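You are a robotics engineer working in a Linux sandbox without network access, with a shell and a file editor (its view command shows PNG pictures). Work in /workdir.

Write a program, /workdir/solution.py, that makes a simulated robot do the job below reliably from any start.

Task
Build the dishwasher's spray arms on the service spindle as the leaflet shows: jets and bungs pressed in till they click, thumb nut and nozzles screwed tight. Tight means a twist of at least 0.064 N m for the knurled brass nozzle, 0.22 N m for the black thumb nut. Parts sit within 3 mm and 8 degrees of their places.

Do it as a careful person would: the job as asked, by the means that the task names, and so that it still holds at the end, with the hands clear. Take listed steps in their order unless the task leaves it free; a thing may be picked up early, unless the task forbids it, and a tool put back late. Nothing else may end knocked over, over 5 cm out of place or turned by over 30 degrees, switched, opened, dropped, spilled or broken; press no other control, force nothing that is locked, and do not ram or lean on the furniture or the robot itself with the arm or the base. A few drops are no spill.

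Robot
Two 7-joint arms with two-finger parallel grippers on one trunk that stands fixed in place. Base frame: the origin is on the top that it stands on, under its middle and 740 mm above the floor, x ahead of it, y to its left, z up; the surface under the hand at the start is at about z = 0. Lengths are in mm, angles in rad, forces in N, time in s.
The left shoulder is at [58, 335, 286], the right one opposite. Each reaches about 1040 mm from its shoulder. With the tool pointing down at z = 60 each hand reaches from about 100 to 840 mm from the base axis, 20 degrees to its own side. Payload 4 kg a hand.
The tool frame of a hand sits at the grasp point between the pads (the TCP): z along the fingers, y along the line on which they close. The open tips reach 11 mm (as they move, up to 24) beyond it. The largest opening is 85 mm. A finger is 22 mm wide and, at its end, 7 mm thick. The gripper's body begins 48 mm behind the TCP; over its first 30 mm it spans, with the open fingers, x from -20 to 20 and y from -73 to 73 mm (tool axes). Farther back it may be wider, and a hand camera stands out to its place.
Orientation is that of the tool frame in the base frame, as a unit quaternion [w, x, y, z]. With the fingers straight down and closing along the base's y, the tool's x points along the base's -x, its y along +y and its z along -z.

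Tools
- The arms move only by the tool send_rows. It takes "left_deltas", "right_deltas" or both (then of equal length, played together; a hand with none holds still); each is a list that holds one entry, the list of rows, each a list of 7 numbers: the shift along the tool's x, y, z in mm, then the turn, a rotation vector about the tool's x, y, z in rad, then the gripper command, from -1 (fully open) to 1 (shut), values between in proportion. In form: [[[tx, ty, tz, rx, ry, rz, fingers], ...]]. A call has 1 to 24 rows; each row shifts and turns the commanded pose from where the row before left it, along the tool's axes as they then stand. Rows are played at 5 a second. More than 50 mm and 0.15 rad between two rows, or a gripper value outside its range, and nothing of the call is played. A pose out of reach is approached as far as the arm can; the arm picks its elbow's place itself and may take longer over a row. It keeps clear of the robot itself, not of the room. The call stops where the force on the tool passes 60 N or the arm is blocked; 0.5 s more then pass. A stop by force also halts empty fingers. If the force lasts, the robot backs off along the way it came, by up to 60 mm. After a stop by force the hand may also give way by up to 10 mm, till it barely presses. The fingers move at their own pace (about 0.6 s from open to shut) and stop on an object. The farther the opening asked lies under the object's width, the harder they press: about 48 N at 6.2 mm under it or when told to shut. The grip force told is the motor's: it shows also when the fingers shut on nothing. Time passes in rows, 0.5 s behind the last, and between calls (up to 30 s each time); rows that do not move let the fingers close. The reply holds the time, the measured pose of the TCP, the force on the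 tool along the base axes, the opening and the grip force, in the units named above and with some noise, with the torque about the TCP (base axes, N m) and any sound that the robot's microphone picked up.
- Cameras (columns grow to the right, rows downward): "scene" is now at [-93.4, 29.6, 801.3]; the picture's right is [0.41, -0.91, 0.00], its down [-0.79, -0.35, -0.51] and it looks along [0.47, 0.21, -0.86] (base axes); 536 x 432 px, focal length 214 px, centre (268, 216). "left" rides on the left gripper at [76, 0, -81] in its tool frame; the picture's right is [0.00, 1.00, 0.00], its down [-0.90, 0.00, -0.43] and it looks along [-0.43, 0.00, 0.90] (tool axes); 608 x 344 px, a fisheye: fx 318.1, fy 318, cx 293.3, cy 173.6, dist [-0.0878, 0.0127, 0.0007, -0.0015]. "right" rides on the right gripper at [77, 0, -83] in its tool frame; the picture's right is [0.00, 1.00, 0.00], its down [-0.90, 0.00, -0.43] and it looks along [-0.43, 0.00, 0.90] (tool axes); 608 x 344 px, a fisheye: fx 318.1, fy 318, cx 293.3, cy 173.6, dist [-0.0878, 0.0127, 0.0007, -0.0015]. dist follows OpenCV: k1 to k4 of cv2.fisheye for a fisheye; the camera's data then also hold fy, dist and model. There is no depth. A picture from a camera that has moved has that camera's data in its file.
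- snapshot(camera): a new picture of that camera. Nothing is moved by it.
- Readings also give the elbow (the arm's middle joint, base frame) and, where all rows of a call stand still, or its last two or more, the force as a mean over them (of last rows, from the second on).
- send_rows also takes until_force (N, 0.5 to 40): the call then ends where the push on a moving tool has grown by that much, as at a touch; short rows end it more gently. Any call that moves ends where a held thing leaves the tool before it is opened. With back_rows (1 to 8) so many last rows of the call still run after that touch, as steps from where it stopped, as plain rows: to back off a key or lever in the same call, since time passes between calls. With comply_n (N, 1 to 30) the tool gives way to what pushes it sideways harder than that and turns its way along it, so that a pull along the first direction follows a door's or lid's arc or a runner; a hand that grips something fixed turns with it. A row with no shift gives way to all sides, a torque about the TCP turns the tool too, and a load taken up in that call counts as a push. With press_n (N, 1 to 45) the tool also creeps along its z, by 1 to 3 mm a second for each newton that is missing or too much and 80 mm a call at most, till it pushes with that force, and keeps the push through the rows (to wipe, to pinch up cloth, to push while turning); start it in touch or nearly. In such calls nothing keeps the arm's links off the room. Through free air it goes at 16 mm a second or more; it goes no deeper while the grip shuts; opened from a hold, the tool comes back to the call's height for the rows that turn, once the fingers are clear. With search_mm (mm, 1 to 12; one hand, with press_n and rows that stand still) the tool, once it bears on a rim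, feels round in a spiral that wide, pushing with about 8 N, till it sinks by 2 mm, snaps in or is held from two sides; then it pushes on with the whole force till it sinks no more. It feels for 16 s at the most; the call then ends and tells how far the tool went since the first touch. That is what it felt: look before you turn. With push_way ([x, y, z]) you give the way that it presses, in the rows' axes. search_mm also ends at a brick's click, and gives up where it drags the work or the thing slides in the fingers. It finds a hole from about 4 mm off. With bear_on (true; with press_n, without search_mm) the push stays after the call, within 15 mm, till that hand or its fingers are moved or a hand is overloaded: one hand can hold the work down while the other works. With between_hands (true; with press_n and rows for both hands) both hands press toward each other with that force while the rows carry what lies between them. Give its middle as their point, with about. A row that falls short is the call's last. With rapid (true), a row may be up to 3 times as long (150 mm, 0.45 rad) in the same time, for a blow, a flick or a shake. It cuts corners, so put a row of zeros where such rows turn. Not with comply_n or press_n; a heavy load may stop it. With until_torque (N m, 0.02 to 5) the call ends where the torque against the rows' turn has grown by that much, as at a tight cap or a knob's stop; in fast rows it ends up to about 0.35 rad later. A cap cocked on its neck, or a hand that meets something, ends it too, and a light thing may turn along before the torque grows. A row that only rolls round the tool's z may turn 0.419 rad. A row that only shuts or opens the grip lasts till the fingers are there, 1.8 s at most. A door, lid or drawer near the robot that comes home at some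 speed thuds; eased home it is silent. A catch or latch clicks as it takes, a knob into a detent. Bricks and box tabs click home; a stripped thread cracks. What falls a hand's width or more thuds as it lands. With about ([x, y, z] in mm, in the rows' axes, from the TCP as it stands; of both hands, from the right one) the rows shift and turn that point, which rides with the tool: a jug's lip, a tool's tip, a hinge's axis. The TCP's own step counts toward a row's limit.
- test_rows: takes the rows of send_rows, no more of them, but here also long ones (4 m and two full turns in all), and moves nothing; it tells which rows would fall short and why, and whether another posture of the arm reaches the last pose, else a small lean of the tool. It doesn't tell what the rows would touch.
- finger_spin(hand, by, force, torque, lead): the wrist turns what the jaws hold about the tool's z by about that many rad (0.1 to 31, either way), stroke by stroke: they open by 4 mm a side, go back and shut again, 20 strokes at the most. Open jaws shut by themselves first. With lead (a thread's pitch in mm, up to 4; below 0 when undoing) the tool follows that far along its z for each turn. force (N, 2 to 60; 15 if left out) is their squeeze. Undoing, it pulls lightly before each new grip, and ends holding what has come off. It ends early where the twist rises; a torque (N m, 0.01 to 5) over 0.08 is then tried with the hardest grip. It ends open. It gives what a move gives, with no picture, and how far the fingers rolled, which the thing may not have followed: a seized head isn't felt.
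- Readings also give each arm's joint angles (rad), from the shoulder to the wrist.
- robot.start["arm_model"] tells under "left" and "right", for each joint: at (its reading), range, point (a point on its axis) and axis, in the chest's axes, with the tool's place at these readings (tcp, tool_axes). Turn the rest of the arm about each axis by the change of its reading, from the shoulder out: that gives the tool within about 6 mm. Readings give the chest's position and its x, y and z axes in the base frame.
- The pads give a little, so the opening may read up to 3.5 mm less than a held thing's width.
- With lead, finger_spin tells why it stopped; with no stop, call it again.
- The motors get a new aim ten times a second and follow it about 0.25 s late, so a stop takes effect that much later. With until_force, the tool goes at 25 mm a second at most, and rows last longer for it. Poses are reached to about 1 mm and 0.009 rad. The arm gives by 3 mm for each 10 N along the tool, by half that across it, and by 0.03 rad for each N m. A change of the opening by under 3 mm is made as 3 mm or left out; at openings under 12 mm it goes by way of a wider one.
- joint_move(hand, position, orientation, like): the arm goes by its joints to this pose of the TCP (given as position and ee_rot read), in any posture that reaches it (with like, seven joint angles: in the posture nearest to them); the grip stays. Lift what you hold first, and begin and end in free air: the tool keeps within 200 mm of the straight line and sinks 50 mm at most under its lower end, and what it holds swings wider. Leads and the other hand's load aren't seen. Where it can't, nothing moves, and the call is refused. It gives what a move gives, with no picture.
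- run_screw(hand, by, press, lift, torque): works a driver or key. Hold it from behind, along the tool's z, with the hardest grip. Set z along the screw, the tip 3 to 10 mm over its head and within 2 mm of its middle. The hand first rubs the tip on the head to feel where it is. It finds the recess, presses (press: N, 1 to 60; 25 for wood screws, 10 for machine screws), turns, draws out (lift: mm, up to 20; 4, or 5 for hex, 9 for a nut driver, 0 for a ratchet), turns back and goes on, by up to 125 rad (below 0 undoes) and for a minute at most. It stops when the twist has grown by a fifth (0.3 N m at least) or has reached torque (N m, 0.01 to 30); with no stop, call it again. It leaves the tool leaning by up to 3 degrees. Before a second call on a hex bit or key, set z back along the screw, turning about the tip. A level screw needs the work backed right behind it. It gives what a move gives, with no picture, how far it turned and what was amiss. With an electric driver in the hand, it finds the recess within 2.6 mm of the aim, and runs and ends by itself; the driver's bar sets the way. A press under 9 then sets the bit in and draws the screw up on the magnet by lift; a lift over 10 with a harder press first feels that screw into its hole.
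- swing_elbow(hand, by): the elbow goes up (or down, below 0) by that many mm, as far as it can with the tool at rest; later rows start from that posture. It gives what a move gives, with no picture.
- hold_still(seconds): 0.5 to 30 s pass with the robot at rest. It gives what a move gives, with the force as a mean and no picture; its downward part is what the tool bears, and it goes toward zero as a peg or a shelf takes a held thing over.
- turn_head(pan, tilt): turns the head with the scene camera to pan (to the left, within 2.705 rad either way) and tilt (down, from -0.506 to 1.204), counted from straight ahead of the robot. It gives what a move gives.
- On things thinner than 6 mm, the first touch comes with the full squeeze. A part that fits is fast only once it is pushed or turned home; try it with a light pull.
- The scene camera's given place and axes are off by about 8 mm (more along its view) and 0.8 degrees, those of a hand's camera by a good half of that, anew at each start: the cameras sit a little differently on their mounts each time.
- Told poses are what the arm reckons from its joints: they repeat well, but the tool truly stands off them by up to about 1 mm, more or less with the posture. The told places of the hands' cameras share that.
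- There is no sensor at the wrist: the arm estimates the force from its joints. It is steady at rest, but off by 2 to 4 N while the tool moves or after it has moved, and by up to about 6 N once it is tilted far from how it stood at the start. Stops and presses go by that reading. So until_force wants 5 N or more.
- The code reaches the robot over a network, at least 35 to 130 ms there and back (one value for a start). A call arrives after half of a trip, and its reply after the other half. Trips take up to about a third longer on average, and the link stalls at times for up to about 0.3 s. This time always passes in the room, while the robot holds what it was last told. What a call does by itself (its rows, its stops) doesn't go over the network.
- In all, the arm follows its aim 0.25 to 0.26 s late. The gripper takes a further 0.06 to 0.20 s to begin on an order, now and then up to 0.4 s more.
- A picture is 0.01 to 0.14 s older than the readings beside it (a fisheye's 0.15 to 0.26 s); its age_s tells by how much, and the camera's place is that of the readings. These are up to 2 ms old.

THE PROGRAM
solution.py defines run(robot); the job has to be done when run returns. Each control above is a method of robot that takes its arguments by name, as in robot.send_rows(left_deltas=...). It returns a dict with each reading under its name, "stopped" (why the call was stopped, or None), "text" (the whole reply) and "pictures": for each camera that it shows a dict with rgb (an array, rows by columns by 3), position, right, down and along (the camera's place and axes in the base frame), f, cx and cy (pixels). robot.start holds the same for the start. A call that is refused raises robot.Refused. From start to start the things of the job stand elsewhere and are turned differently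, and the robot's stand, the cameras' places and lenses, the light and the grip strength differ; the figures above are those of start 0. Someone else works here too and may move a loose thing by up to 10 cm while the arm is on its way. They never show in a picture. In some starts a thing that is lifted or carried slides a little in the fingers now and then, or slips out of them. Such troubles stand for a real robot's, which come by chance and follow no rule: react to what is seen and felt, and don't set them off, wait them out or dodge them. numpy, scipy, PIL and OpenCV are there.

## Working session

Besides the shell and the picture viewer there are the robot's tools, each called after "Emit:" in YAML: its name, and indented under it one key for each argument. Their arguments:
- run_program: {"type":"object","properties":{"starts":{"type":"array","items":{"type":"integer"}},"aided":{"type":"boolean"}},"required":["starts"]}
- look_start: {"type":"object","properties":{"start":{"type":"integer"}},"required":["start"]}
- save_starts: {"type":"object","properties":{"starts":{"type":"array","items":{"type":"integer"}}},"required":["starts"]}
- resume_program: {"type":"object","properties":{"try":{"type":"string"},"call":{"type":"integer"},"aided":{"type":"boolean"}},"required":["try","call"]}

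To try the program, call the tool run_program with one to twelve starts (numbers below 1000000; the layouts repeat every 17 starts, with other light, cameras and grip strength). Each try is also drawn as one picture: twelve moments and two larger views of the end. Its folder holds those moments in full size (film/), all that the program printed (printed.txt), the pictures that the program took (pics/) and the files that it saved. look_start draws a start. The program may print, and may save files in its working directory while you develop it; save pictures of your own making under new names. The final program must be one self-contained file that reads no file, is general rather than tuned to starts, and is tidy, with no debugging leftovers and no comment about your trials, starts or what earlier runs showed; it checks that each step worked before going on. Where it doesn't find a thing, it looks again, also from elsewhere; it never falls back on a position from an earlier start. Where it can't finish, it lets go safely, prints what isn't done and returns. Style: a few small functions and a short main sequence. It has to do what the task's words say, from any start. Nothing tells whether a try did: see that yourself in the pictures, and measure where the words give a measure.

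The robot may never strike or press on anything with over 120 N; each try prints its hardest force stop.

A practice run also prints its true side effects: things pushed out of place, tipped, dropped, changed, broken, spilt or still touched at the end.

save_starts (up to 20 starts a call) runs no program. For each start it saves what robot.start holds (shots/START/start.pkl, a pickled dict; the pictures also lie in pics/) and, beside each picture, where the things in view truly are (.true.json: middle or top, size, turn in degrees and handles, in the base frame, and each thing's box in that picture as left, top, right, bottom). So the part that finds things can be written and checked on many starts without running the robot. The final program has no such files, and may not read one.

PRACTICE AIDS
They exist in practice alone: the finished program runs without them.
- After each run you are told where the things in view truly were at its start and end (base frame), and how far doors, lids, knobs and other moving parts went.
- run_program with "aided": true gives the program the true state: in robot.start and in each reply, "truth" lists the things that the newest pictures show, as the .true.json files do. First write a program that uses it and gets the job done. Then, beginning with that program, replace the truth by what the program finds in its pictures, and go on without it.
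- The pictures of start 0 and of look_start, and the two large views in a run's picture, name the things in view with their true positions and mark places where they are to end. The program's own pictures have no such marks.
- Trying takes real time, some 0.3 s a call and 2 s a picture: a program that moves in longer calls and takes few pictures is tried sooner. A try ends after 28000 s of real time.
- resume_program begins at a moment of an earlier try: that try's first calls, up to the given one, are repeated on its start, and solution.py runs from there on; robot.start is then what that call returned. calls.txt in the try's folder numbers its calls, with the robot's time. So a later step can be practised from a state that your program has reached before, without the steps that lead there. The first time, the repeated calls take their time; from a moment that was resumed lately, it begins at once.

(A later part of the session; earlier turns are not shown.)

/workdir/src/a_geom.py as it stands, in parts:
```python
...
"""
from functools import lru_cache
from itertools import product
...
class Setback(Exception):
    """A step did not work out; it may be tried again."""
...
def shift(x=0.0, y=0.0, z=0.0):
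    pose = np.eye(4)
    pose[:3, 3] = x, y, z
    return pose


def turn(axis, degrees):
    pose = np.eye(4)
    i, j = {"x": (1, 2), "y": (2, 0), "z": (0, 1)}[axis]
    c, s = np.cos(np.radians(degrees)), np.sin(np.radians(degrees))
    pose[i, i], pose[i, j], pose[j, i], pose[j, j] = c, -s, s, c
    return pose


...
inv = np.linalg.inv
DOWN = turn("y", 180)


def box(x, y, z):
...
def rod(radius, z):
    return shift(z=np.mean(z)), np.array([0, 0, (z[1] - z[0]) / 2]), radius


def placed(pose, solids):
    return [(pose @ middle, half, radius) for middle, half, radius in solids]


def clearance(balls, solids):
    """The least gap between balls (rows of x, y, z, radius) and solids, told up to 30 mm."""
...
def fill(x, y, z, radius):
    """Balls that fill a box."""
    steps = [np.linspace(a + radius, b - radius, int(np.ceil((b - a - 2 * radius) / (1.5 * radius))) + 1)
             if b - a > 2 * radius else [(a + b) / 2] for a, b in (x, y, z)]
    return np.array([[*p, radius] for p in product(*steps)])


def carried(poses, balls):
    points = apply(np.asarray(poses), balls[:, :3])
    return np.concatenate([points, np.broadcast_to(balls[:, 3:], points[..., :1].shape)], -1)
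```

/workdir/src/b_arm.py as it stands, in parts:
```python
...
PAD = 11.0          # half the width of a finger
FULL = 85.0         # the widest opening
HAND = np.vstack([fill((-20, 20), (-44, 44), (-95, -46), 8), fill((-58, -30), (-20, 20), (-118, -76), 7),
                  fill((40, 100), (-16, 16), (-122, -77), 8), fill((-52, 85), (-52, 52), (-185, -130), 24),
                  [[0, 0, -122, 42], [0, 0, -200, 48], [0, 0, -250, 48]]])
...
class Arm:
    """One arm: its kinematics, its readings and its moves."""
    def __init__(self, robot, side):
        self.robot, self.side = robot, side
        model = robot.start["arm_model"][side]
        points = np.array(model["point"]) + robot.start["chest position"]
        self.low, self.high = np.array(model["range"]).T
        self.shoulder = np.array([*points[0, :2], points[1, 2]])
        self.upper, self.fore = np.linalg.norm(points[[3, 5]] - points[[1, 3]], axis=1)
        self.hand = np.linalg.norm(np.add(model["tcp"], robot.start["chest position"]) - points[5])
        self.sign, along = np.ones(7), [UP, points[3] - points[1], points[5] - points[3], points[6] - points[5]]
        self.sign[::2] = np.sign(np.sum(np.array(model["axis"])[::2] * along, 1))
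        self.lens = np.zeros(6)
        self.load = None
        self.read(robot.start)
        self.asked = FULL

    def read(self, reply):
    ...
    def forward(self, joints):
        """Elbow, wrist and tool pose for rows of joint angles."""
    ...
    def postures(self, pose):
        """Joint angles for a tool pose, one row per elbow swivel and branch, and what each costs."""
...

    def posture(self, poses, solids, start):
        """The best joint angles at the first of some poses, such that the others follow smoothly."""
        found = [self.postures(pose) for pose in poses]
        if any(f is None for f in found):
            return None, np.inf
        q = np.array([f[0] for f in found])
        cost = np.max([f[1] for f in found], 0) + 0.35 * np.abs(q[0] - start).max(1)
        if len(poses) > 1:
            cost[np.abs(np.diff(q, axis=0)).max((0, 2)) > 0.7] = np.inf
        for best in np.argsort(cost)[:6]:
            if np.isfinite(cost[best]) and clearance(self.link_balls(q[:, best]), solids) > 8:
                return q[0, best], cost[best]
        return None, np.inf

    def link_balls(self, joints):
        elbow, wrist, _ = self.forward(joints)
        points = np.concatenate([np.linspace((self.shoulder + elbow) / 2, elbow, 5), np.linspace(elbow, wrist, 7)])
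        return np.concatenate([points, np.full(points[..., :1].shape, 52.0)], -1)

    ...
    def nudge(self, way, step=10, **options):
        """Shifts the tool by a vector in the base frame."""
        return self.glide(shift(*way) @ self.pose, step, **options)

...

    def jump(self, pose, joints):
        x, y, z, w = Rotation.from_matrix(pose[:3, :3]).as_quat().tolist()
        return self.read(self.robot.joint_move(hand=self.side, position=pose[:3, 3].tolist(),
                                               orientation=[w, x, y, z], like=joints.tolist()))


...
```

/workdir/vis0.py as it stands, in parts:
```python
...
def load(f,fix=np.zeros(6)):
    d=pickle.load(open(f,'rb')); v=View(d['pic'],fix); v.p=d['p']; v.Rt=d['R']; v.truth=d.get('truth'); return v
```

View /workdir/tmp/a.png

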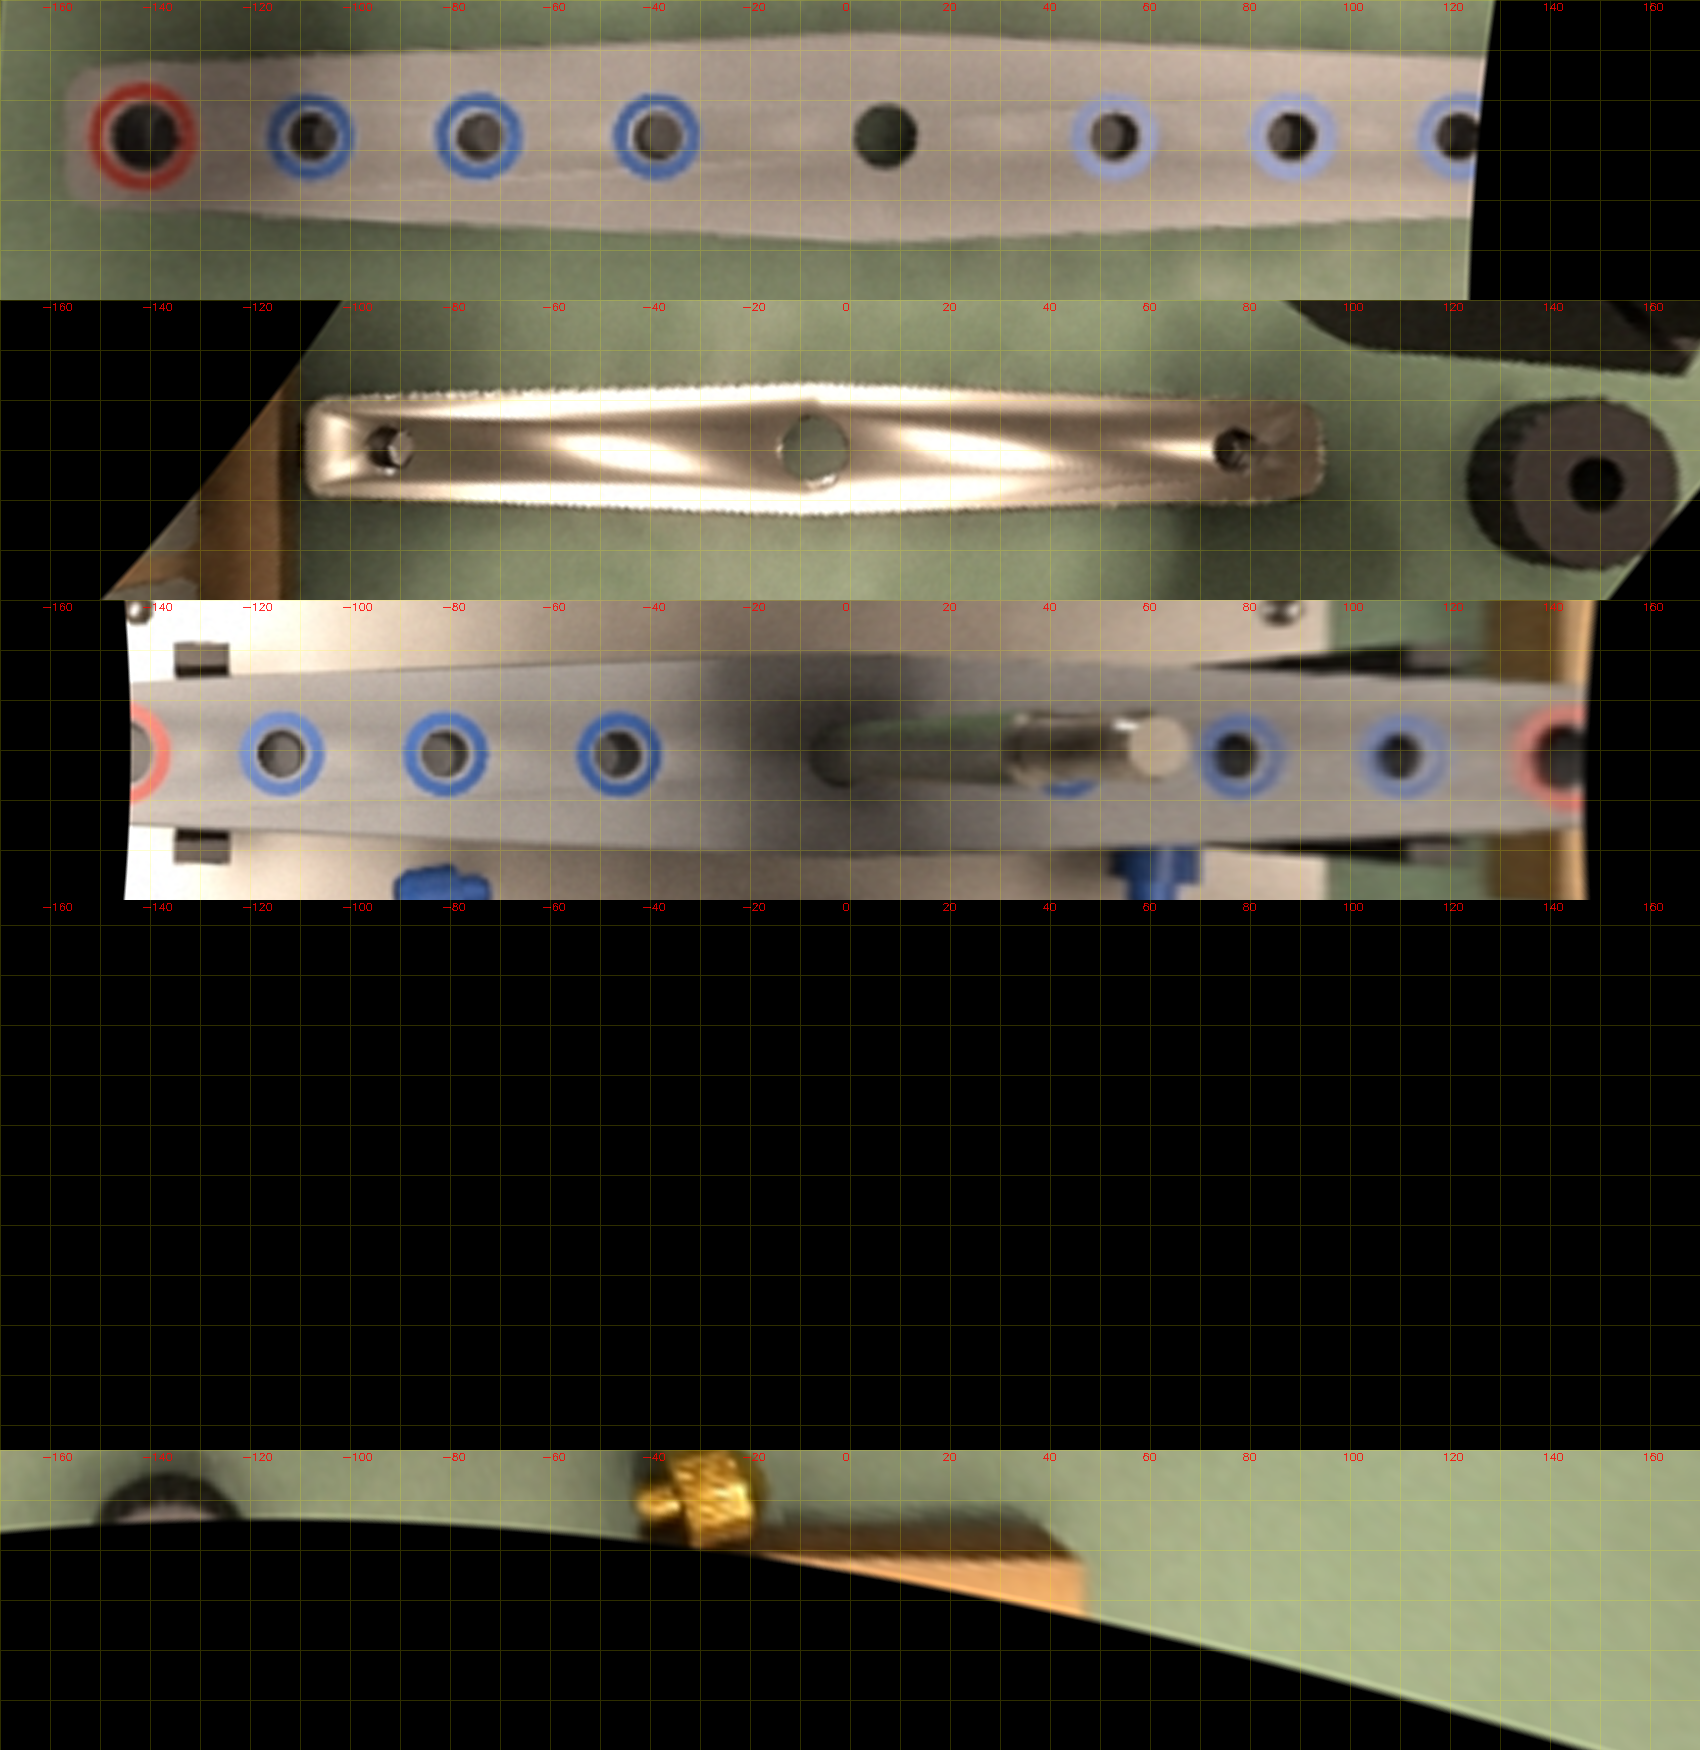

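```bash
cd /workdir; python - <<'E'
import re
s=open('src/b_arm.py').read()
a=s.index('    def posture(self'); b=s.index('    def link_balls')
s=s[:a]+'''    def posture(self, poses, start, gap):
        """The best joint angles at the first of some poses, such that the others follow smoothly."""
        found = [self.postures(pose) for pose in poses]
        if any(f is None for f in found):
            return None, np.inf
        q = np.array([f[0] for f in found])
        cost = np.max([f[1] for f in found], 0) + 0.35 * (np.abs(q[0] - start) * EFFORT).max(1)
        if len(poses) > 1:
            cost[np.abs(np.diff(q, axis=0)).max((0, 2)) > 0.7] = np.inf
        for best in np.argsort(cost)[:6]:
            if np.isfinite(cost[best]) and gap(self.link_balls(q[:, best])) > 8:
                return q[0, best], cost[best]
        return None, np.inf

    def raised(self, joints, height):
        """The nearest posture with the tool higher by so much."""
        found = self.postures(shift(z=height) @ self.forward(joints)[2][0])
        if found is None:
            return joints
        far = np.abs(found[0] - joints).max(1) + np.isinf(found[1]) * 9
        return found[0][far.argmin()] if far.min() < 1.2 else joints

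'''+s[b:]
s=s.replace('''FULL = 85.0         # the widest opening
''','''FULL = 85.0         # the widest opening
EFFORT = np.array([1, 1, 1, 1, 1.5, 1.5, 0.5])
''')
open('src/b_arm.py','w').write(s)
E
cat > src/c_scene.py <<'E'


# ---------------------------------------------------------------- the room to move in

CELL = 8.0
CORNER = np.array([-140.0, -900.0, 0.0])
FLOOR = CORNER + CELL * np.stack(np.meshgrid(np.arange(130), np.arange(255), [0], indexing="ij"), -1)[:, :, 0]
TALLEST = 275       # nothing on the bench is taller than the leaflet
ROBOT = placed(shift(), [rod(75, (0, 900))]) + [s for y in (330, -330) for s in placed(shift(60, y), [rod(62, (0, 345))])]
ROUGH = np.vstack([fill((-22, 22), (-72, 72), (-90, 24), 22), fill((-60, 102), (-24, 24), (-126, -74), 24),
                   HAND[HAND[:, 3] > 20]])


class Scene:
    """Known things as solids, and all else that stands on the bench as a field of distances."""

    def __init__(self, arms):
        self.arms, self.things = arms, []
        self.set_clutter(np.full(FLOOR.shape[:2], TALLEST))

    def set_clutter(self, heights):
        self.heights = heights
        self.room = ndimage.distance_transform_edt(np.arange(0, TALLEST + 110, CELL) >= heights[..., None], CELL)

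    def gap(self, balls, skip=None, more=()):
        balls = balls.reshape(-1, 4)
        room = ndimage.map_coordinates(self.room, (balls[:, :3] - CORNER).T / CELL, order=1, mode="nearest")
        solids = [s for thing in self.things if thing is not skip for s in placed(thing.pose, thing.kind.solids)]
        return min((np.minimum(room - CELL / 2, balls[:, 2]) - balls[:, 3]).min(),
                   clearance(balls, [*solids, *ROBOT, *more]))

    def path_gap(self, arm, path):
        """The least gap of arm, hand and load along straight lines between sets of joint angles."""
        q = np.vstack([np.linspace(a, b, int(np.abs(b - a).max() / 0.08) + 2) for a, b in zip(path, path[1:])])
        hand = ROUGH if arm.load is None else np.vstack([ROUGH, carried(inv(arm.grip), arm.load.kind.balls)])
        balls = np.vstack([carried(arm.forward(q)[2], hand).reshape(-1, 4), arm.link_balls(q).reshape(-1, 4)])
        return self.gap(balls, arm.load, [s for other in self.arms if other is not arm for s in other.solids()])

    def route(self, arm, goal):
        start, dice = arm.joints, np.random.default_rng(0)
        paths = [[start, goal]]
        for height in (80, 160, 260):
            paths += [[start, arm.raised((start + goal) / 2, height), goal],
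                      [start, arm.raised(start, height), arm.raised(goal, height), goal]]
        for spread in np.linspace(0.2, 0.9, 150):
            via = np.clip((start + goal) / 2 + dice.normal(0, spread, 7), arm.low + 0.2, arm.high - 0.2)
            paths.append([start, paths[4][1], via, paths[4][2], goal])
        need = min(22, self.path_gap(arm, [start, start]) - 3, self.path_gap(arm, [goal, goal]) - 3)
        for path in paths:
            if self.path_gap(arm, path) > need:
                return path
        raise Setback(f"no free way for the {arm.side} arm")

    def travel(self, arm, pose, joints):
        """Takes the tool through free air to a pose."""
        path = self.route(arm, joints)
        for a, b in zip(path, path[1:]):
            arm.swing(a, b, pose if b is joints else None)

    def visit(self, arm, poses):
        """Goes to the handiest of some poses; tells whether there was one."""
        others = [s for other in self.arms if other is not arm for s in other.solids()]
        gap = partial(self.gap, skip=arm.load, more=others)
        plans = [(*arm.posture([pose], arm.joints, gap), pose) for pose in poses if gap(carried(pose, ROUGH)) > 15]
        joints, cost, pose = min(plans, key=lambda plan: plan[1], default=(None, np.inf, None))
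        if joints is not None:
            self.travel(arm, pose, joints)
        return joints is not None

    def park(self, arm):
        if abs(arm.pose[1, 3] - arm.rest[1]) > 20 or arm.pose[2, 3] < arm.rest[2] - 20:
            if not self.visit(arm, [shift(*arm.rest) @ turn("z", a) @ CAMERA_AHEAD for a in range(0, 360, 30)]):
                raise Setback(f"the {arm.side} arm cannot draw back")
E
python - <<'E'
s=open('/workdir/src/b_arm.py').read()
a=s.index('    def jump(self'); b=s.index('def zyz')
s=s[:a]+'''    def swing(self, start, end, pose=None, splits=4):
        """Follows the straight line between two sets of joint angles, in pieces that keep close to it."""
        line = self.forward(np.linspace(start, end, 9))[2]
        points, pose = line[:, :3, 3], line[-1] if pose is None else pose
        bulge = np.linalg.norm(points - np.linspace(points[0], points[-1], 9), axis=1).max()
        if not splits or bulge < 130 and points[:, 2].min() > points[[0, -1], 2].min() - 30:
            x, y, z, w = Rotation.from_matrix(pose[:3, :3]).as_quat().tolist()
            try:
                self.read(self.robot.joint_move(hand=self.side, position=pose[:3, 3].tolist(),
                                                orientation=[w, x, y, z], like=end.tolist()))
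            except self.robot.Refused as refusal:
                if not splits:
                    raise Setback(str(refusal)) from refusal
            else:
                if self.reply["stopped"]:
                    raise Setback(self.reply["stopped"])
                return
        self.swing(start, (start + end) / 2, None, splits - 1)
        self.swing((start + end) / 2, end, pose, splits - 1)


'''+s[b:]
s=s.replace('''        self.load = None
''','''        self.rest = np.array([240, 700 * np.sign(self.shoulder[1]), 340])
        self.load = self.grip = None
''')
open('/workdir/src/b_arm.py','w').write(s)
s=open('/workdir/src/a_geom.py').read()
s=s.replace('import lru_cache','import lru_cache, partial').replace('DOWN = turn("y", 180)\n','DOWN = turn("y", 180)\nCAMERA_AHEAD = turn("x", 180)\n')
open('/workdir/src/a_geom.py','w').write(s)
E
cat src/a_geom.py src/b_arm.py src/c_scene.py > core2.py
cat > solution.py <<'E'
import sys,time,pickle; sys.path.insert(0,'/workdir')
from core2 import *
np.set_printoptions(precision=2,suppress=True,linewidth=150)
def run(robot):
    arms=[Arm(robot,'left'),Arm(robot,'right')]; sc=Scene(arms); out=[]
    for A in arms:
        if A.pose[2,3]<325: A.nudge([0,0,330-A.pose[2,3]],40)
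    sc.park(arms[1])
    for A in arms:
        s=np.sign(A.shoulder[1])
        pts=[(340,380,0),(330,60,-45),(580,40,-20),(640,330,0),(560,640,30),(300,700,45)]
        if s<0: pts=pts[::-1]
        for x,y,a in pts:
            ok=sc.visit(A,[shift(x,y*s,330)@turn('z',a*s)@CAMERA_AHEAD])
            time.sleep(.3); o=robot.snapshot(camera=A.side)
            print(A.side,x,y,ok,A.reply['time'],A.joints)
            out.append(dict(side=A.side,pic=o['pictures'][A.side],pose=A.pose,w=A.opening,truth=o.get('truth')))
        sc.park(A)
    pickle.dump(out,open('views.pkl','wb'))
E
```

```text
(no output)
```

Emit:
run_program:
  starts: [17,23,26,28]
  aided: true

```text
start 17: the program ran to its end; ended at 54 s after 28 calls; force stops 0; side effects: none; picture: runs/022_start17/film.png
truly, at the start (base frame, mm): bearing ring middle [505.0, -30.0, 5.0], turned 156.0 degrees; grey wash arm middle [245.0, 311.0, 11.0], turned -92.0 degrees; spacer sleeve middle [319.0, 129.0, 15.0], turned 95.0 degrees; steel rinse arm middle [293.0, 27.0, 7.0], turned -21.0 degrees; blue jet middle [306.0, 262.0, 8.0], turned 116.0 degrees; blue jet middle [325.0, 358.0, 8.0], turned 77.0 degrees; blue jet middle [249.0, 657.0, 8.0], turned -9.0 degrees; blue jet middle [515.0, 487.0, 8.0], turned -127.0 degrees; blue jet middle [445.0, 602.0, 8.0], turned 141.0 degrees; blue jet middle [444.0, 381.0, 16.0], turned -174.0 degrees; red bung middle [473.0, 541.0, 11.0], turned -35.0 degrees; red bung middle [156.0, 381.0, 11.0], turned 125.0 degrees; knurled brass nozzle middle [304.0, 189.0, 10.0], turned 9.0 degrees; knurled brass nozzle middle [406.0, 280.0, 18.0], turned -176.0 degrees; black thumb nut middle [182.0, 153.0, 9.0], turned -86.0 degrees;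 short divider middle [335.0, -168.0, 36.0], turned 0.0 degrees
truly, at the end (base frame, mm): bearing ring middle [505.0, -30.0, 5.0], turned 156.0 degrees; grey wash arm middle [245.0, 311.0, 11.0], turned -92.0 degrees; spacer sleeve middle [319.0, 129.0, 15.0], turned 95.0 degrees; steel rinse arm middle [293.0, 27.0, 7.0], turned -21.0 degrees; blue jet middle [325.0, 358.0, 8.0], turned 77.0 degrees; blue jet middle [249.0, 657.0, 8.0], turned -9.0 degrees; blue jet middle [515.0, 487.0, 8.0], turned -127.0 degrees; blue jet middle [445.0, 602.0, 8.0], turned 141.0 degrees; blue jet middle [444.0, 381.0, 16.0], turned -174.0 degrees; red bung middle [473.0, 541.0, 11.0], turned -35.0 degrees; red bung middle [156.0, 381.0, 11.0], turned 125.0 degrees; knurled brass nozzle middle [304.0, 189.0, 10.0], turned 9.0 degrees; knurled brass nozzle middle [406.0, 280.0, 18.0], turned -176.0 degrees; black thumb nut middle [182.0, 153.0, 9.0], turned -86.0 degrees; orange beaker middle [262.0, -675.0, 40.0], turned 0.0 degrees; orange beaker middle [262.0, -763.0, 40.0], turned 0.0 degrees
left 340 380 True 14.7 [-0.28 -0.05 -0.1   1.84 -0.01  1.36  0.19]
left 330 60 True 17.9 [ 0.2   0.25 -0.75  1.57  0.18  1.4  -0.18]
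left 580 40 True 21.4 [ 0.51  0.74 -0.    0.69  0.    1.71 -0.15]
left 640 330 True 24.1 [ 0.01  0.69  0.02  0.79 -0.01  1.66  0.01]
left 560 640 True 26.7 [-0.56  0.72  0.    0.74 -0.    1.69  0.04]
left 300 700 True 29.6 [-0.97  0.31  0.04  1.41 -0.01  1.42  0.23]
right 300 700 True 34.0 [-0.97  0.31  0.03  1.41 -0.01  1.42  0.22]
right 560 640 True 36.9 [-0.56  0.72  0.01  0.74 -0.    1.69  0.04]
right 640 330 True 39.5 [-0.    0.69 -0.01  0.79  0.01  1.67  0.  ]
right 580 40 True 42.2 [ 0.5   0.74 -0.02  0.69  0.01  1.71 -0.17]
right 330 60 True 45.7 [ 0.75  0.18 -0.03  1.59  0.    1.38 -0.01]
right 340 380 True 49.3 [-0.09 -0.06  0.09  1.84  0.    1.36  0.18]

start 23: the program ran to its end; ended at 51 s after 28 calls; force stops 0; side effects: none; picture: runs/022_start23/film.png
truly, at the start (base frame, mm): bearing ring middle [198.0, 680.0, 5.0], turned -49.0 degrees; grey wash arm middle [102.0, 517.0, 11.0], turned 159.0 degrees; spacer sleeve middle [473.0, 692.0, 15.0], turned -57.0 degrees; steel rinse arm middle [300.0, 311.0, 7.0], turned -92.0 degrees; blue jet middle [145.0, 900.0, 8.0], turned -29.0 degrees; blue jet middle [413.0, 685.0, 16.0], turned -60.0 degrees; blue jet middle [366.0, 554.0, 16.0], turned 152.0 degrees; blue jet middle [313.0, 573.0, 16.0], turned 49.0 degrees; blue jet middle [431.0, 863.0, 8.0], turned -128.0 degrees; blue jet middle [258.0, 651.0, 8.0], turned 65.0 degrees; red bung middle [166.0, 854.0, 11.0], turned 66.0 degrees; red bung middle [169.0, 774.0, 11.0], turned -9.0 degrees; knurled brass nozzle middle [381.0, 621.0, 18.0], turned 2.0 degrees; knurled brass nozzle middle [372.0, 714.0, 18.0], turned 94.0 degrees; black thumb nut middle [472.0, 333.0, 9.0], turned 10.0 degrees; long divider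 middle [285.0, 28.0, 36.0], turned 0.0 degrees
truly, at the end (base frame, mm): bearing ring middle [198.0, 680.0, 5.0], turned -49.0 degrees; grey wash arm middle [102.0, 517.0, 11.0], turned 159.0 degrees; spacer sleeve middle [473.0, 692.0, 15.0], turned -57.0 degrees; steel rinse arm middle [300.0, 311.0, 7.0], turned -92.0 degrees; blue jet middle [145.0, 900.0, 8.0], turned -29.0 degrees; blue jet middle [413.0, 685.0, 16.0], turned -60.0 degrees; blue jet middle [366.0, 554.0, 16.0], turned 152.0 degrees; blue jet middle [313.0, 573.0, 16.0], turned 49.0 degrees; blue jet middle [431.0, 863.0, 8.0], turned -128.0 degrees; blue jet middle [258.0, 651.0, 8.0], turned 65.0 degrees; red bung middle [166.0, 854.0, 11.0], turned 66.0 degrees; red bung middle [169.0, 774.0, 11.0], turned -9.0 degrees; knurled brass nozzle middle [381.0, 621.0, 18.0], turned 2.0 degrees; knurled brass nozzle middle [372.0, 714.0, 18.0], turned 94.0 degrees; black thumb nut middle [472.0, 333.0, 9.0], turned 10.0 degrees; orange beaker middle [212.0, -463.0, 40.0], turned 0.0 degrees
left 340 380 True 12.2 [-0.29 -0.05 -0.1   1.84 -0.    1.36  0.19]
left 330 60 True 15.2 [ 0.2   0.25 -0.75  1.57  0.17  1.4  -0.18]
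left 580 40 True 18.6 [ 0.5   0.74 -0.    0.69  0.    1.71 -0.15]
left 640 330 True 21.7 [ 0.01  0.69  0.02  0.79 -0.02  1.66  0.01]
left 560 640 True 24.2 [-0.55  0.72  0.02  0.74 -0.02  1.69  0.04]
left 300 700 True 27.8 [-0.98  0.31  0.02  1.41 -0.01  1.42  0.22]
right 300 700 True 31.9 [-0.98  0.32  0.03  1.4  -0.01  1.43  0.22]
right 560 640 True 34.8 [-0.55  0.71  0.01  0.74 -0.    1.68  0.03]
right 640 330 True 37.3 [ 0.    0.69  0.    0.79  0.    1.66 -0.  ]
right 580 40 True 39.7 [ 0.5   0.74 -0.03  0.7   0.02  1.7  -0.17]
right 330 60 True 43.1 [ 0.76  0.17 -0.03  1.59  0.01  1.37 -0.01]
right 340 380 True 46.6 [-0.16 -0.05  0.03  1.84 -0.    1.36  0.19]

start 26: the program ran to its end; ended at 54 s after 28 calls; force stops 0; side effects: none; picture: runs/022_start26/film.png
truly, at the start (base frame, mm): bearing ring middle [297.0, 358.0, 5.0], turned -149.0 degrees; grey wash arm middle [161.0, 671.0, 11.0], turned -144.0 degrees; spacer sleeve middle [526.0, 332.0, 15.0], turned -143.0 degrees; steel rinse arm middle [400.0, 188.0, 7.0], turned 9.0 degrees; blue jet middle [505.0, 729.0, 8.0], turned -96.0 degrees; blue jet middle [194.0, 901.0, 8.0], turned 72.0 degrees; blue jet middle [385.0, 622.0, 16.0], turned 31.0 degrees; blue jet middle [514.0, 641.0, 8.0], turned -65.0 degrees; blue jet middle [578.0, 914.0, 8.0], turned 128.0 degrees; blue jet middle [429.0, 559.0, 16.0], turned 23.0 degrees; red bung middle [507.0, 574.0, 11.0], turned -150.0 degrees; red bung middle [507.0, 845.0, 11.0], turned 97.0 degrees; knurled brass nozzle middle [202.0, 452.0, 10.0], turned 146.0 degrees; knurled brass nozzle middle [430.0, 498.0, 18.0], turned -109.0 degrees; black thumb nut middle [269.0, 496.0, 9.0], turned -50.0 degrees; short divider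 middle [335.0, 30.0, 36.0], turned 0.0 degrees
truly, at the end (base frame, mm): bearing ring middle [297.0, 358.0, 5.0], turned -149.0 degrees; grey wash arm middle [161.0, 671.0, 11.0], turned -144.0 degrees; spacer sleeve middle [526.0, 332.0, 15.0], turned -143.0 degrees; steel rinse arm middle [400.0, 188.0, 7.0], turned 9.0 degrees; blue jet middle [505.0, 729.0, 8.0], turned -96.0 degrees; blue jet middle [194.0, 901.0, 8.0], turned 72.0 degrees; blue jet middle [385.0, 622.0, 16.0], turned 31.0 degrees; blue jet middle [514.0, 641.0, 8.0], turned -65.0 degrees; blue jet middle [578.0, 914.0, 8.0], turned 128.0 degrees; blue jet middle [429.0, 559.0, 16.0], turned 23.0 degrees; red bung middle [507.0, 574.0, 11.0], turned -150.0 degrees; red bung middle [507.0, 845.0, 11.0], turned 97.0 degrees; knurled brass nozzle middle [202.0, 452.0, 10.0], turned 146.0 degrees; knurled brass nozzle middle [430.0, 498.0, 18.0], turned -109.0 degrees; black thumb nut middle [269.0, 496.0, 9.0], turned -50.0 degrees; orange beaker middle [262.0, -513.0, 40.0], turned 0.0 degrees
left 340 380 True 15.2 [-0.15 -0.06  0.03  1.84  0.    1.36  0.18]
left 330 60 True 18.9 [ 0.77  0.18 -0.01  1.59 -0.    1.38  0.  ]
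left 580 40 True 22.3 [ 0.5   0.74 -0.    0.68  0.    1.72 -0.15]
left 640 330 True 24.8 [ 0.    0.68  0.02  0.81 -0.01  1.65  0.01]
left 560 640 True 27.6 [-0.55  0.72  0.02  0.73 -0.01  1.69  0.04]
left 300 700 True 30.5 [-0.97  0.31  0.04  1.41 -0.02  1.42  0.23]
right 300 700 True 34.8 [-0.97  0.32  0.04  1.4  -0.02  1.43  0.23]
right 560 640 True 37.6 [-0.56  0.72 -0.03  0.74  0.02  1.68  0.02]
right 640 330 True 40.2 [-0.    0.68 -0.    0.8   0.    1.66  0.  ]
right 580 40 True 42.7 [ 0.5   0.75 -0.03  0.68  0.02  1.72 -0.17]
right 330 60 True 46.2 [ 0.77  0.18 -0.02  1.59  0.01  1.38 -0.01]
right 340 380 True 49.8 [-0.16 -0.05  0.02  1.84 -0.    1.36  0.19]

start 28: the program ran to its end; ended at 53 s after 27 calls; force stops 0; side effects: none; picture: runs/022_start28/film.png
truly, at the start (base frame, mm): bearing ring middle [273.0, -221.0, 5.0], turned 125.0 degrees; grey wash arm middle [216.0, 33.0, 11.0], turned 124.0 degrees; spacer sleeve middle [365.0, -152.0, 15.0], turned 20.0 degrees; steel rinse arm middle [488.0, -262.0, 7.0], turned -36.0 degrees; blue jet middle [195.0, 219.0, 8.0], turned -22.0 degrees; blue jet middle [241.0, 225.0, 8.0], turned -170.0 degrees; blue jet middle [464.0, 354.0, 8.0], turned -125.0 degrees; blue jet middle [309.0, 241.0, 8.0], turned -43.0 degrees; blue jet middle [422.0, 82.0, 16.0], turned -158.0 degrees; blue jet middle [383.0, -24.0, 16.0], turned 37.0 degrees; red bung middle [518.0, 196.0, 11.0], turned -175.0 degrees; red bung middle [513.0, 151.0, 11.0], turned 83.0 degrees; knurled brass nozzle middle [376.0, 118.0, 18.0], turned -22.0 degrees; knurled brass nozzle middle [195.0, -225.0, 10.0], turned 37.0 degrees; black thumb nut middle [517.0, 87.0, 9.0], turned 134.0 degrees; spray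 arm leaflet middle [659.0, 62.0, 133.0], turned -90.0 degrees
truly, at the end (base frame, mm): bearing ring middle [273.0, -221.0, 5.0], turned 125.0 degrees; grey wash arm middle [216.0, 33.0, 11.0], turned 124.0 degrees; spacer sleeve middle [365.0, -152.0, 15.0], turned 20.0 degrees; steel rinse arm middle [488.0, -262.0, 7.0], turned -36.0 degrees; blue jet middle [195.0, 219.0, 8.0], turned -22.0 degrees; blue jet middle [241.0, 225.0, 8.0], turned -170.0 degrees; blue jet middle [464.0, 354.0, 8.0], turned -125.0 degrees; blue jet middle [309.0, 241.0, 8.0], turned -43.0 degrees; blue jet middle [422.0, 82.0, 16.0], turned -158.0 degrees; blue jet middle [383.0, -24.0, 16.0], turned 37.0 degrees; red bung middle [518.0, 196.0, 11.0], turned -175.0 degrees; red bung middle [513.0, 151.0, 11.0], turned 83.0 degrees; knurled brass nozzle middle [376.0, 118.0, 18.0], turned -22.0 degrees; knurled brass nozzle middle [195.0, -225.0, 10.0], turned 37.0 degrees; black thumb nut middle [517.0, 87.0, 9.0], turned 134.0 degrees; small blue beaker rack middle [312.0, -720.0, 57.0], turned -90.0 degrees
left 340 380 True 13.3 [-0.24 -0.06 -0.05  1.84 -0.    1.35  0.19]
left 330 60 True 16.8 [ 0.73  0.18 -0.07  1.58  0.02  1.38 -0.02]
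left 580 40 True 20.2 [ 0.52  0.74  0.02  0.69 -0.01  1.71 -0.15]
left 640 330 True 22.8 [ 0.    0.69  0.01  0.79 -0.01  1.67  0.01]
left 560 640 True 26.1 [-0.54  0.72  0.04  0.74 -0.02  1.69  0.04]
left 300 700 True 29.6 [-0.98  0.31  0.03  1.41 -0.01  1.42  0.23]
right 300 700 True 33.3 [-0.98  0.31  0.02  1.41 -0.01  1.42  0.22]
right 560 640 True 36.3 [-0.56  0.72 -0.    0.74  0.01  1.69  0.03]
right 640 330 True 39.0 [-0.    0.69 -0.01  0.79  0.01  1.66 -0.01]
right 580 40 True 41.4 [ 0.49  0.74 -0.04  0.69  0.03  1.71 -0.17]
right 330 60 True 44.8 [ 0.74  0.18 -0.04  1.59  0.01  1.38 -0.01]
right 340 380 True 48.3 [-0.12 -0.06  0.07  1.84  0.    1.35  0.18]
```

```bash
cd /workdir; cat > mv.py <<'E'
import sys,pickle,cv2,numpy as np
def sheet(ims,cols,scale,out='tmp/m.png'):
    ims=[cv2.resize(np.ascontiguousarray(i),None,fx=scale,fy=scale,interpolation=cv2.INTER_CUBIC if scale>1 else cv2.INTER_AREA) for i in ims]
    ims=[i if i.ndim==3 else np.dstack([i]*3) for i in ims]
    h=max(i.shape[0] for i in ims); w=max(i.shape[1] for i in ims)
    ims=[cv2.copyMakeBorder(i,0,h-i.shape[0],0,w-i.shape[1],0) for i in ims]
    while len(ims)%cols: ims.append(ims[0]*0)
    cv2.imwrite(out,np.vstack([np.hstack(ims[i:i+cols]) for i in range(0,len(ims),cols)])[:,:,::-1])
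if __name__=='__main__':
    v=pickle.load(open(sys.argv[1],'rb')); sheet([x['pic']['rgb'] for x in v],3,1)
E
python mv.py runs/022_start23/views.pkl
```

```text
(no output)
```

View /workdir/tmp/m.png

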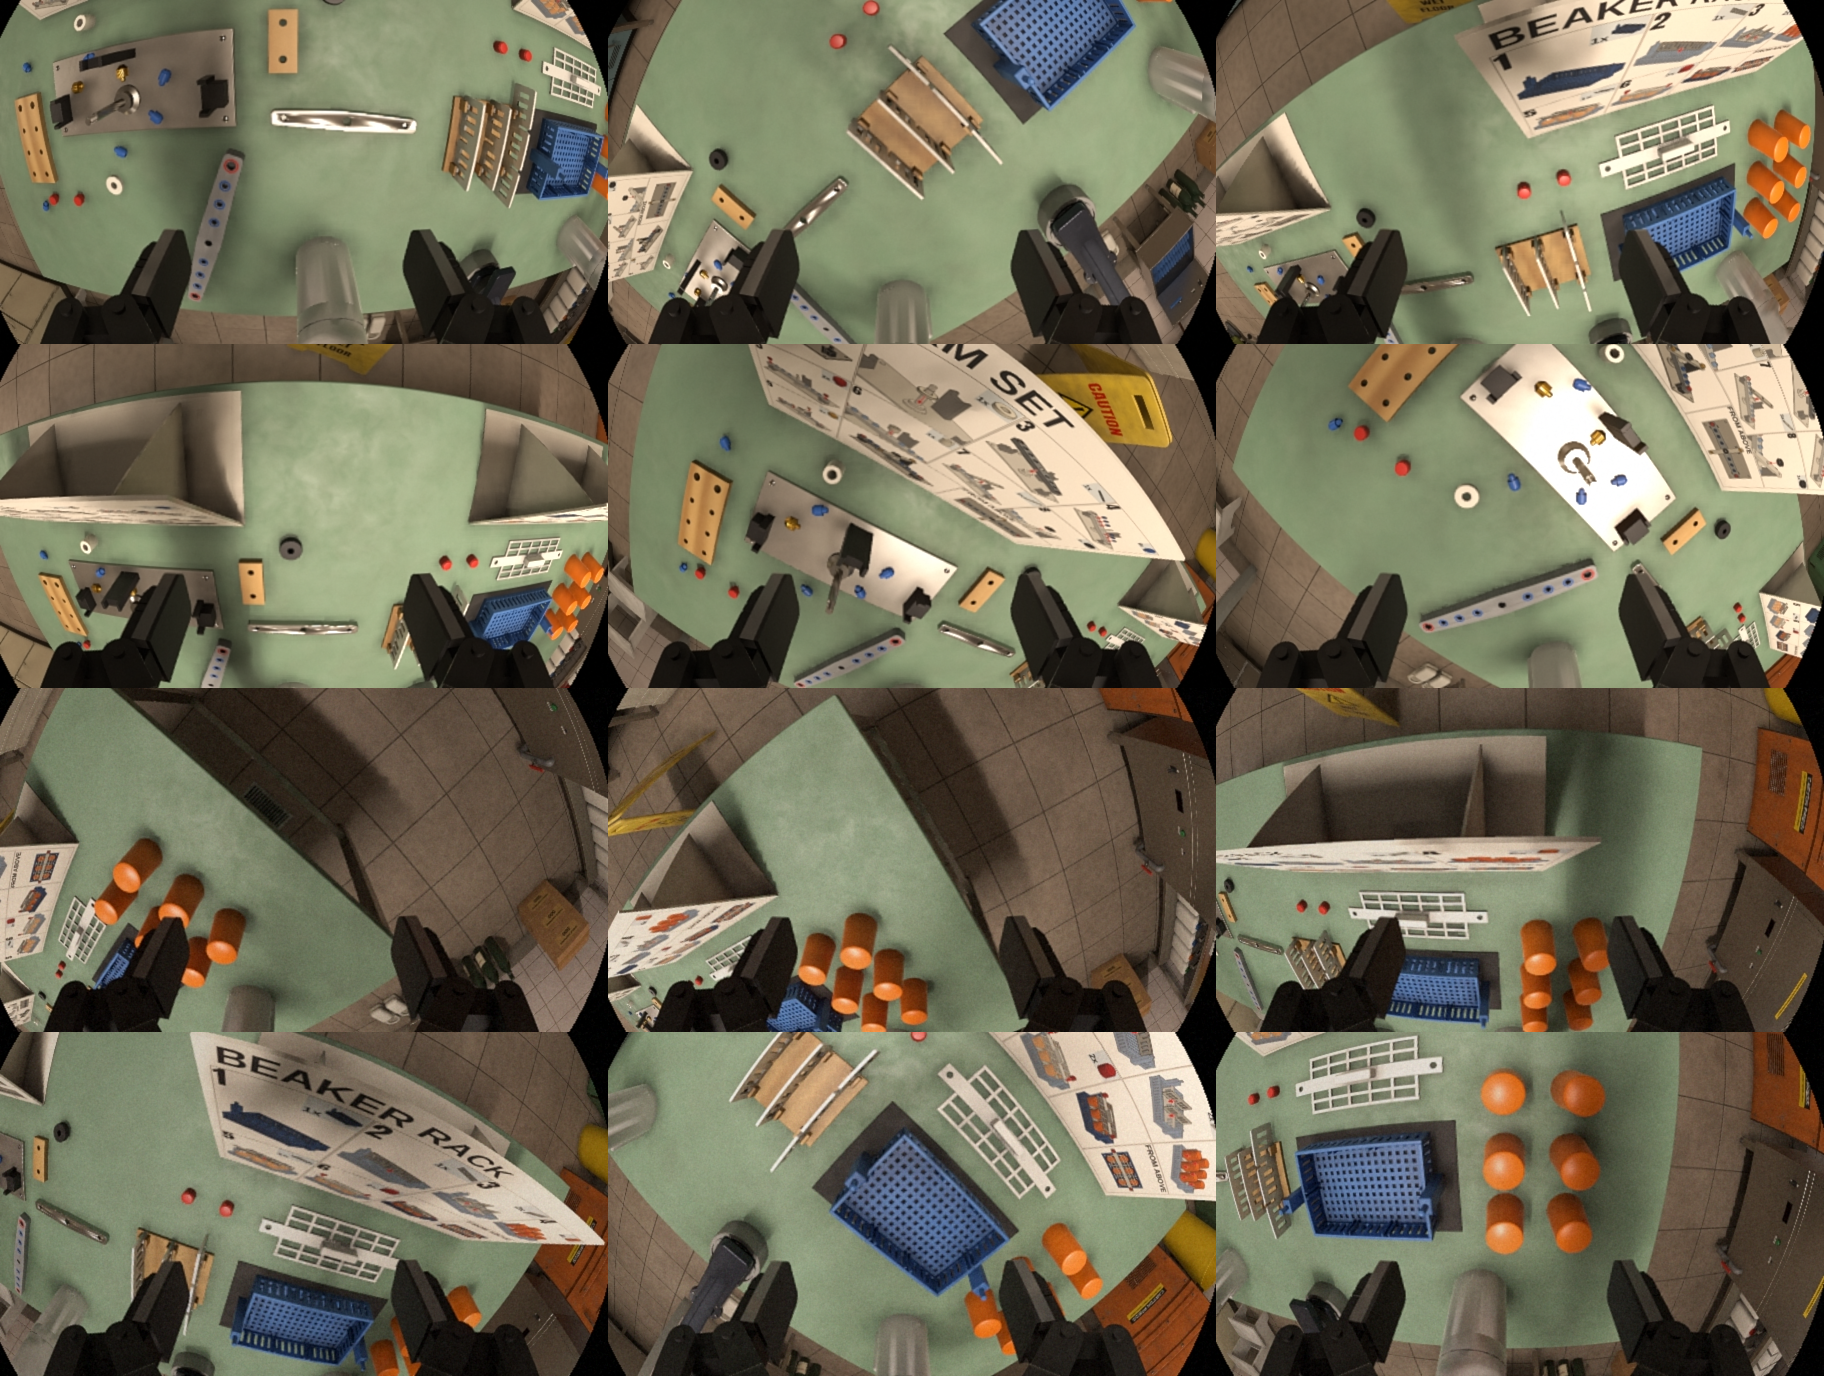

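```bash
cd /workdir; cat > tmp/col.py <<'E'
import sys; sys.path.insert(0,'/workdir')
from vis0 import *
import glob,json,collections
from mv import sheet
def table(rgb):
    r,g,b=rgb.reshape(-1,3)[::7].T.astype(float)
    m=(g>1.03*r)&(g>1.08*b)&(g>40)
    return np.median(np.c_[r,g,b][m]/g[m,None],0),np.median(g[m]),m.mean()
for s in range(34):
    d=pickle.load(open(f'shots/{s}/start.pkl','rb'))
    print(s,*['%s %3d %.2f |'%table(d['pictures'][c]['rgb']) for c in ('left','right')])
ims=[]
for s,i in ((23,0),(23,5),(23,9),(17,0),(17,1),(26,5),(28,1),(28,9)):
    v=pickle.load(open(f'runs/022_start{s}/views.pkl','rb'))[i]; rgb=v['pic']['rgb']; t,g,_=table(rgb); print(s,i,t,g)
    x=rgb/t/g; ims.append(np.clip(x*120,0,255).astype(np.uint8))
    x=cv2.GaussianBlur(x,(0,0),.6)
    u=((x[...,0]+x[...,2])/2-x[...,1])/(x.mean(2)+.15); w=(x[...,0]-x[...,2])/(x.mean(2)+.15)
    ims.append(np.clip(u*500+60,0,255).astype(np.uint8)); ims.append(np.clip(w*100+128,0,255).astype(np.uint8))
sheet(ims[:12],3,1); sheet(ims[12:],3,1,'tmp/a.png')
E
python tmp/col.py
```

```text
0 [0.9  1.   0.82] 131 0.34 | [0.85 1.   0.83] 157 0.51 |
1 [0.91 1.   0.78] 145 0.29 | [0.95 1.   0.76] 146 0.37 |
2 [0.92 1.   0.75] 123 0.36 | [0.9  1.   0.78] 130 0.46 |
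3 [0.96 1.   0.73] 113 0.07 | [0.91 1.   0.77] 154 0.42 |
4 [0.88 1.   0.76] 136 0.34 | [0.89 1.   0.75] 126 0.45 |
5 [0.94 1.   0.76] 131 0.31 | [0.9  1.   0.79] 174 0.46 |
6 [0.87 1.   0.82] 152 0.56 | [0.9  1.   0.81] 150 0.40 |
7 [0.86 1.   0.83] 132 0.36 | [0.9 1.  0.8] 123 0.38 |
8 [0.87 1.   0.78] 119 0.39 | [0.87 1.   0.8 ] 129 0.39 |
9 [0.91 1.   0.79] 177 0.37 | [0.96 1.   0.77] 169 0.30 |
10 [0.93 1.   0.77] 148 0.28 | [0.93 1.   0.77] 161 0.43 |
11 [0.93 1.   0.73] 117 0.35 | [0.96 1.   0.73] 138 0.21 |
12 [0.89 1.   0.77] 119 0.34 | [0.91 1.   0.77] 137 0.35 |
13 [0.96 1.   0.75] 143 0.24 | [0.94 1.   0.8 ] 183 0.44 |
14 [0.92 1.   0.77] 126 0.44 | [0.89 1.   0.79] 162 0.43 |
15 [0.91 1.   0.74]  89 0.37 | [0.92 1.   0.77] 129 0.50 |
16 [0.93 1.   0.77] 122 0.34 | [0.91 1.   0.78] 135 0.44 |
17 [0.95 1.   0.72] 129 0.27 | [0.91 1.   0.75] 120 0.42 |
18 [0.9  1.   0.79] 126 0.34 | [0.89 1.   0.83] 161 0.46 |
19 [0.9  1.   0.79] 138 0.40 | [0.93 1.   0.79] 136 0.42 |
20 [0.91 1.   0.8 ] 183 0.33 | [0.95 1.   0.79] 149 0.37 |
21 [0.93 1.   0.77] 146 0.31 | [0.94 1.   0.77] 156 0.44 |
22 [0.93 1.   0.75] 109 0.31 | [0.92 1.   0.77] 159 0.46 |
23 [0.92 1.   0.76] 145 0.55 | [0.91 1.   0.78] 124 0.40 |
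24 [0.91 1.   0.77] 130 0.29 | [0.92 1.   0.77] 138 0.40 |
25 [0.87 1.   0.82] 140 0.37 | [0.86 1.   0.83] 128 0.41 |
26 [0.89 1.   0.76] 129 0.38 | [0.9  1.   0.75] 130 0.46 |
27 [0.89 1.   0.79] 137 0.29 | [0.89 1.   0.8 ] 168 0.45 |
28 [0.91 1.   0.74] 143 0.35 | [0.93 1.   0.77] 186 0.39 |
29 [0.92 1.   0.76] 127 0.34 | [0.93 1.   0.78] 119 0.36 |
30 [0.9  1.   0.78] 116 0.29 | [0.93 1.   0.78] 134 0.39 |
31 [0.87 1.   0.86] 169 0.44 | [0.88 1.   0.83] 163 0.47 |
32 [0.93 1.   0.77] 110 0.34 | [0.95 1.   0.77] 114 0.32 |
33 [0.87 1.   0.81] 139 0.39 | [0.87 1.   0.81] 164 0.45 |
23 0 [0.92 1.   0.76] 141.0
23 5 [0.92 1.   0.76] 145.0
23 9 [0.91 1.   0.8 ] 136.0
17 0 [0.96 1.   0.72] 133.0
17 1 [0.95 1.   0.72] 124.0
26 5 [0.89 1.   0.76] 120.0
28 1 [0.91 1.   0.75] 151.0
28 9 [0.93 1.   0.76] 160.0
```

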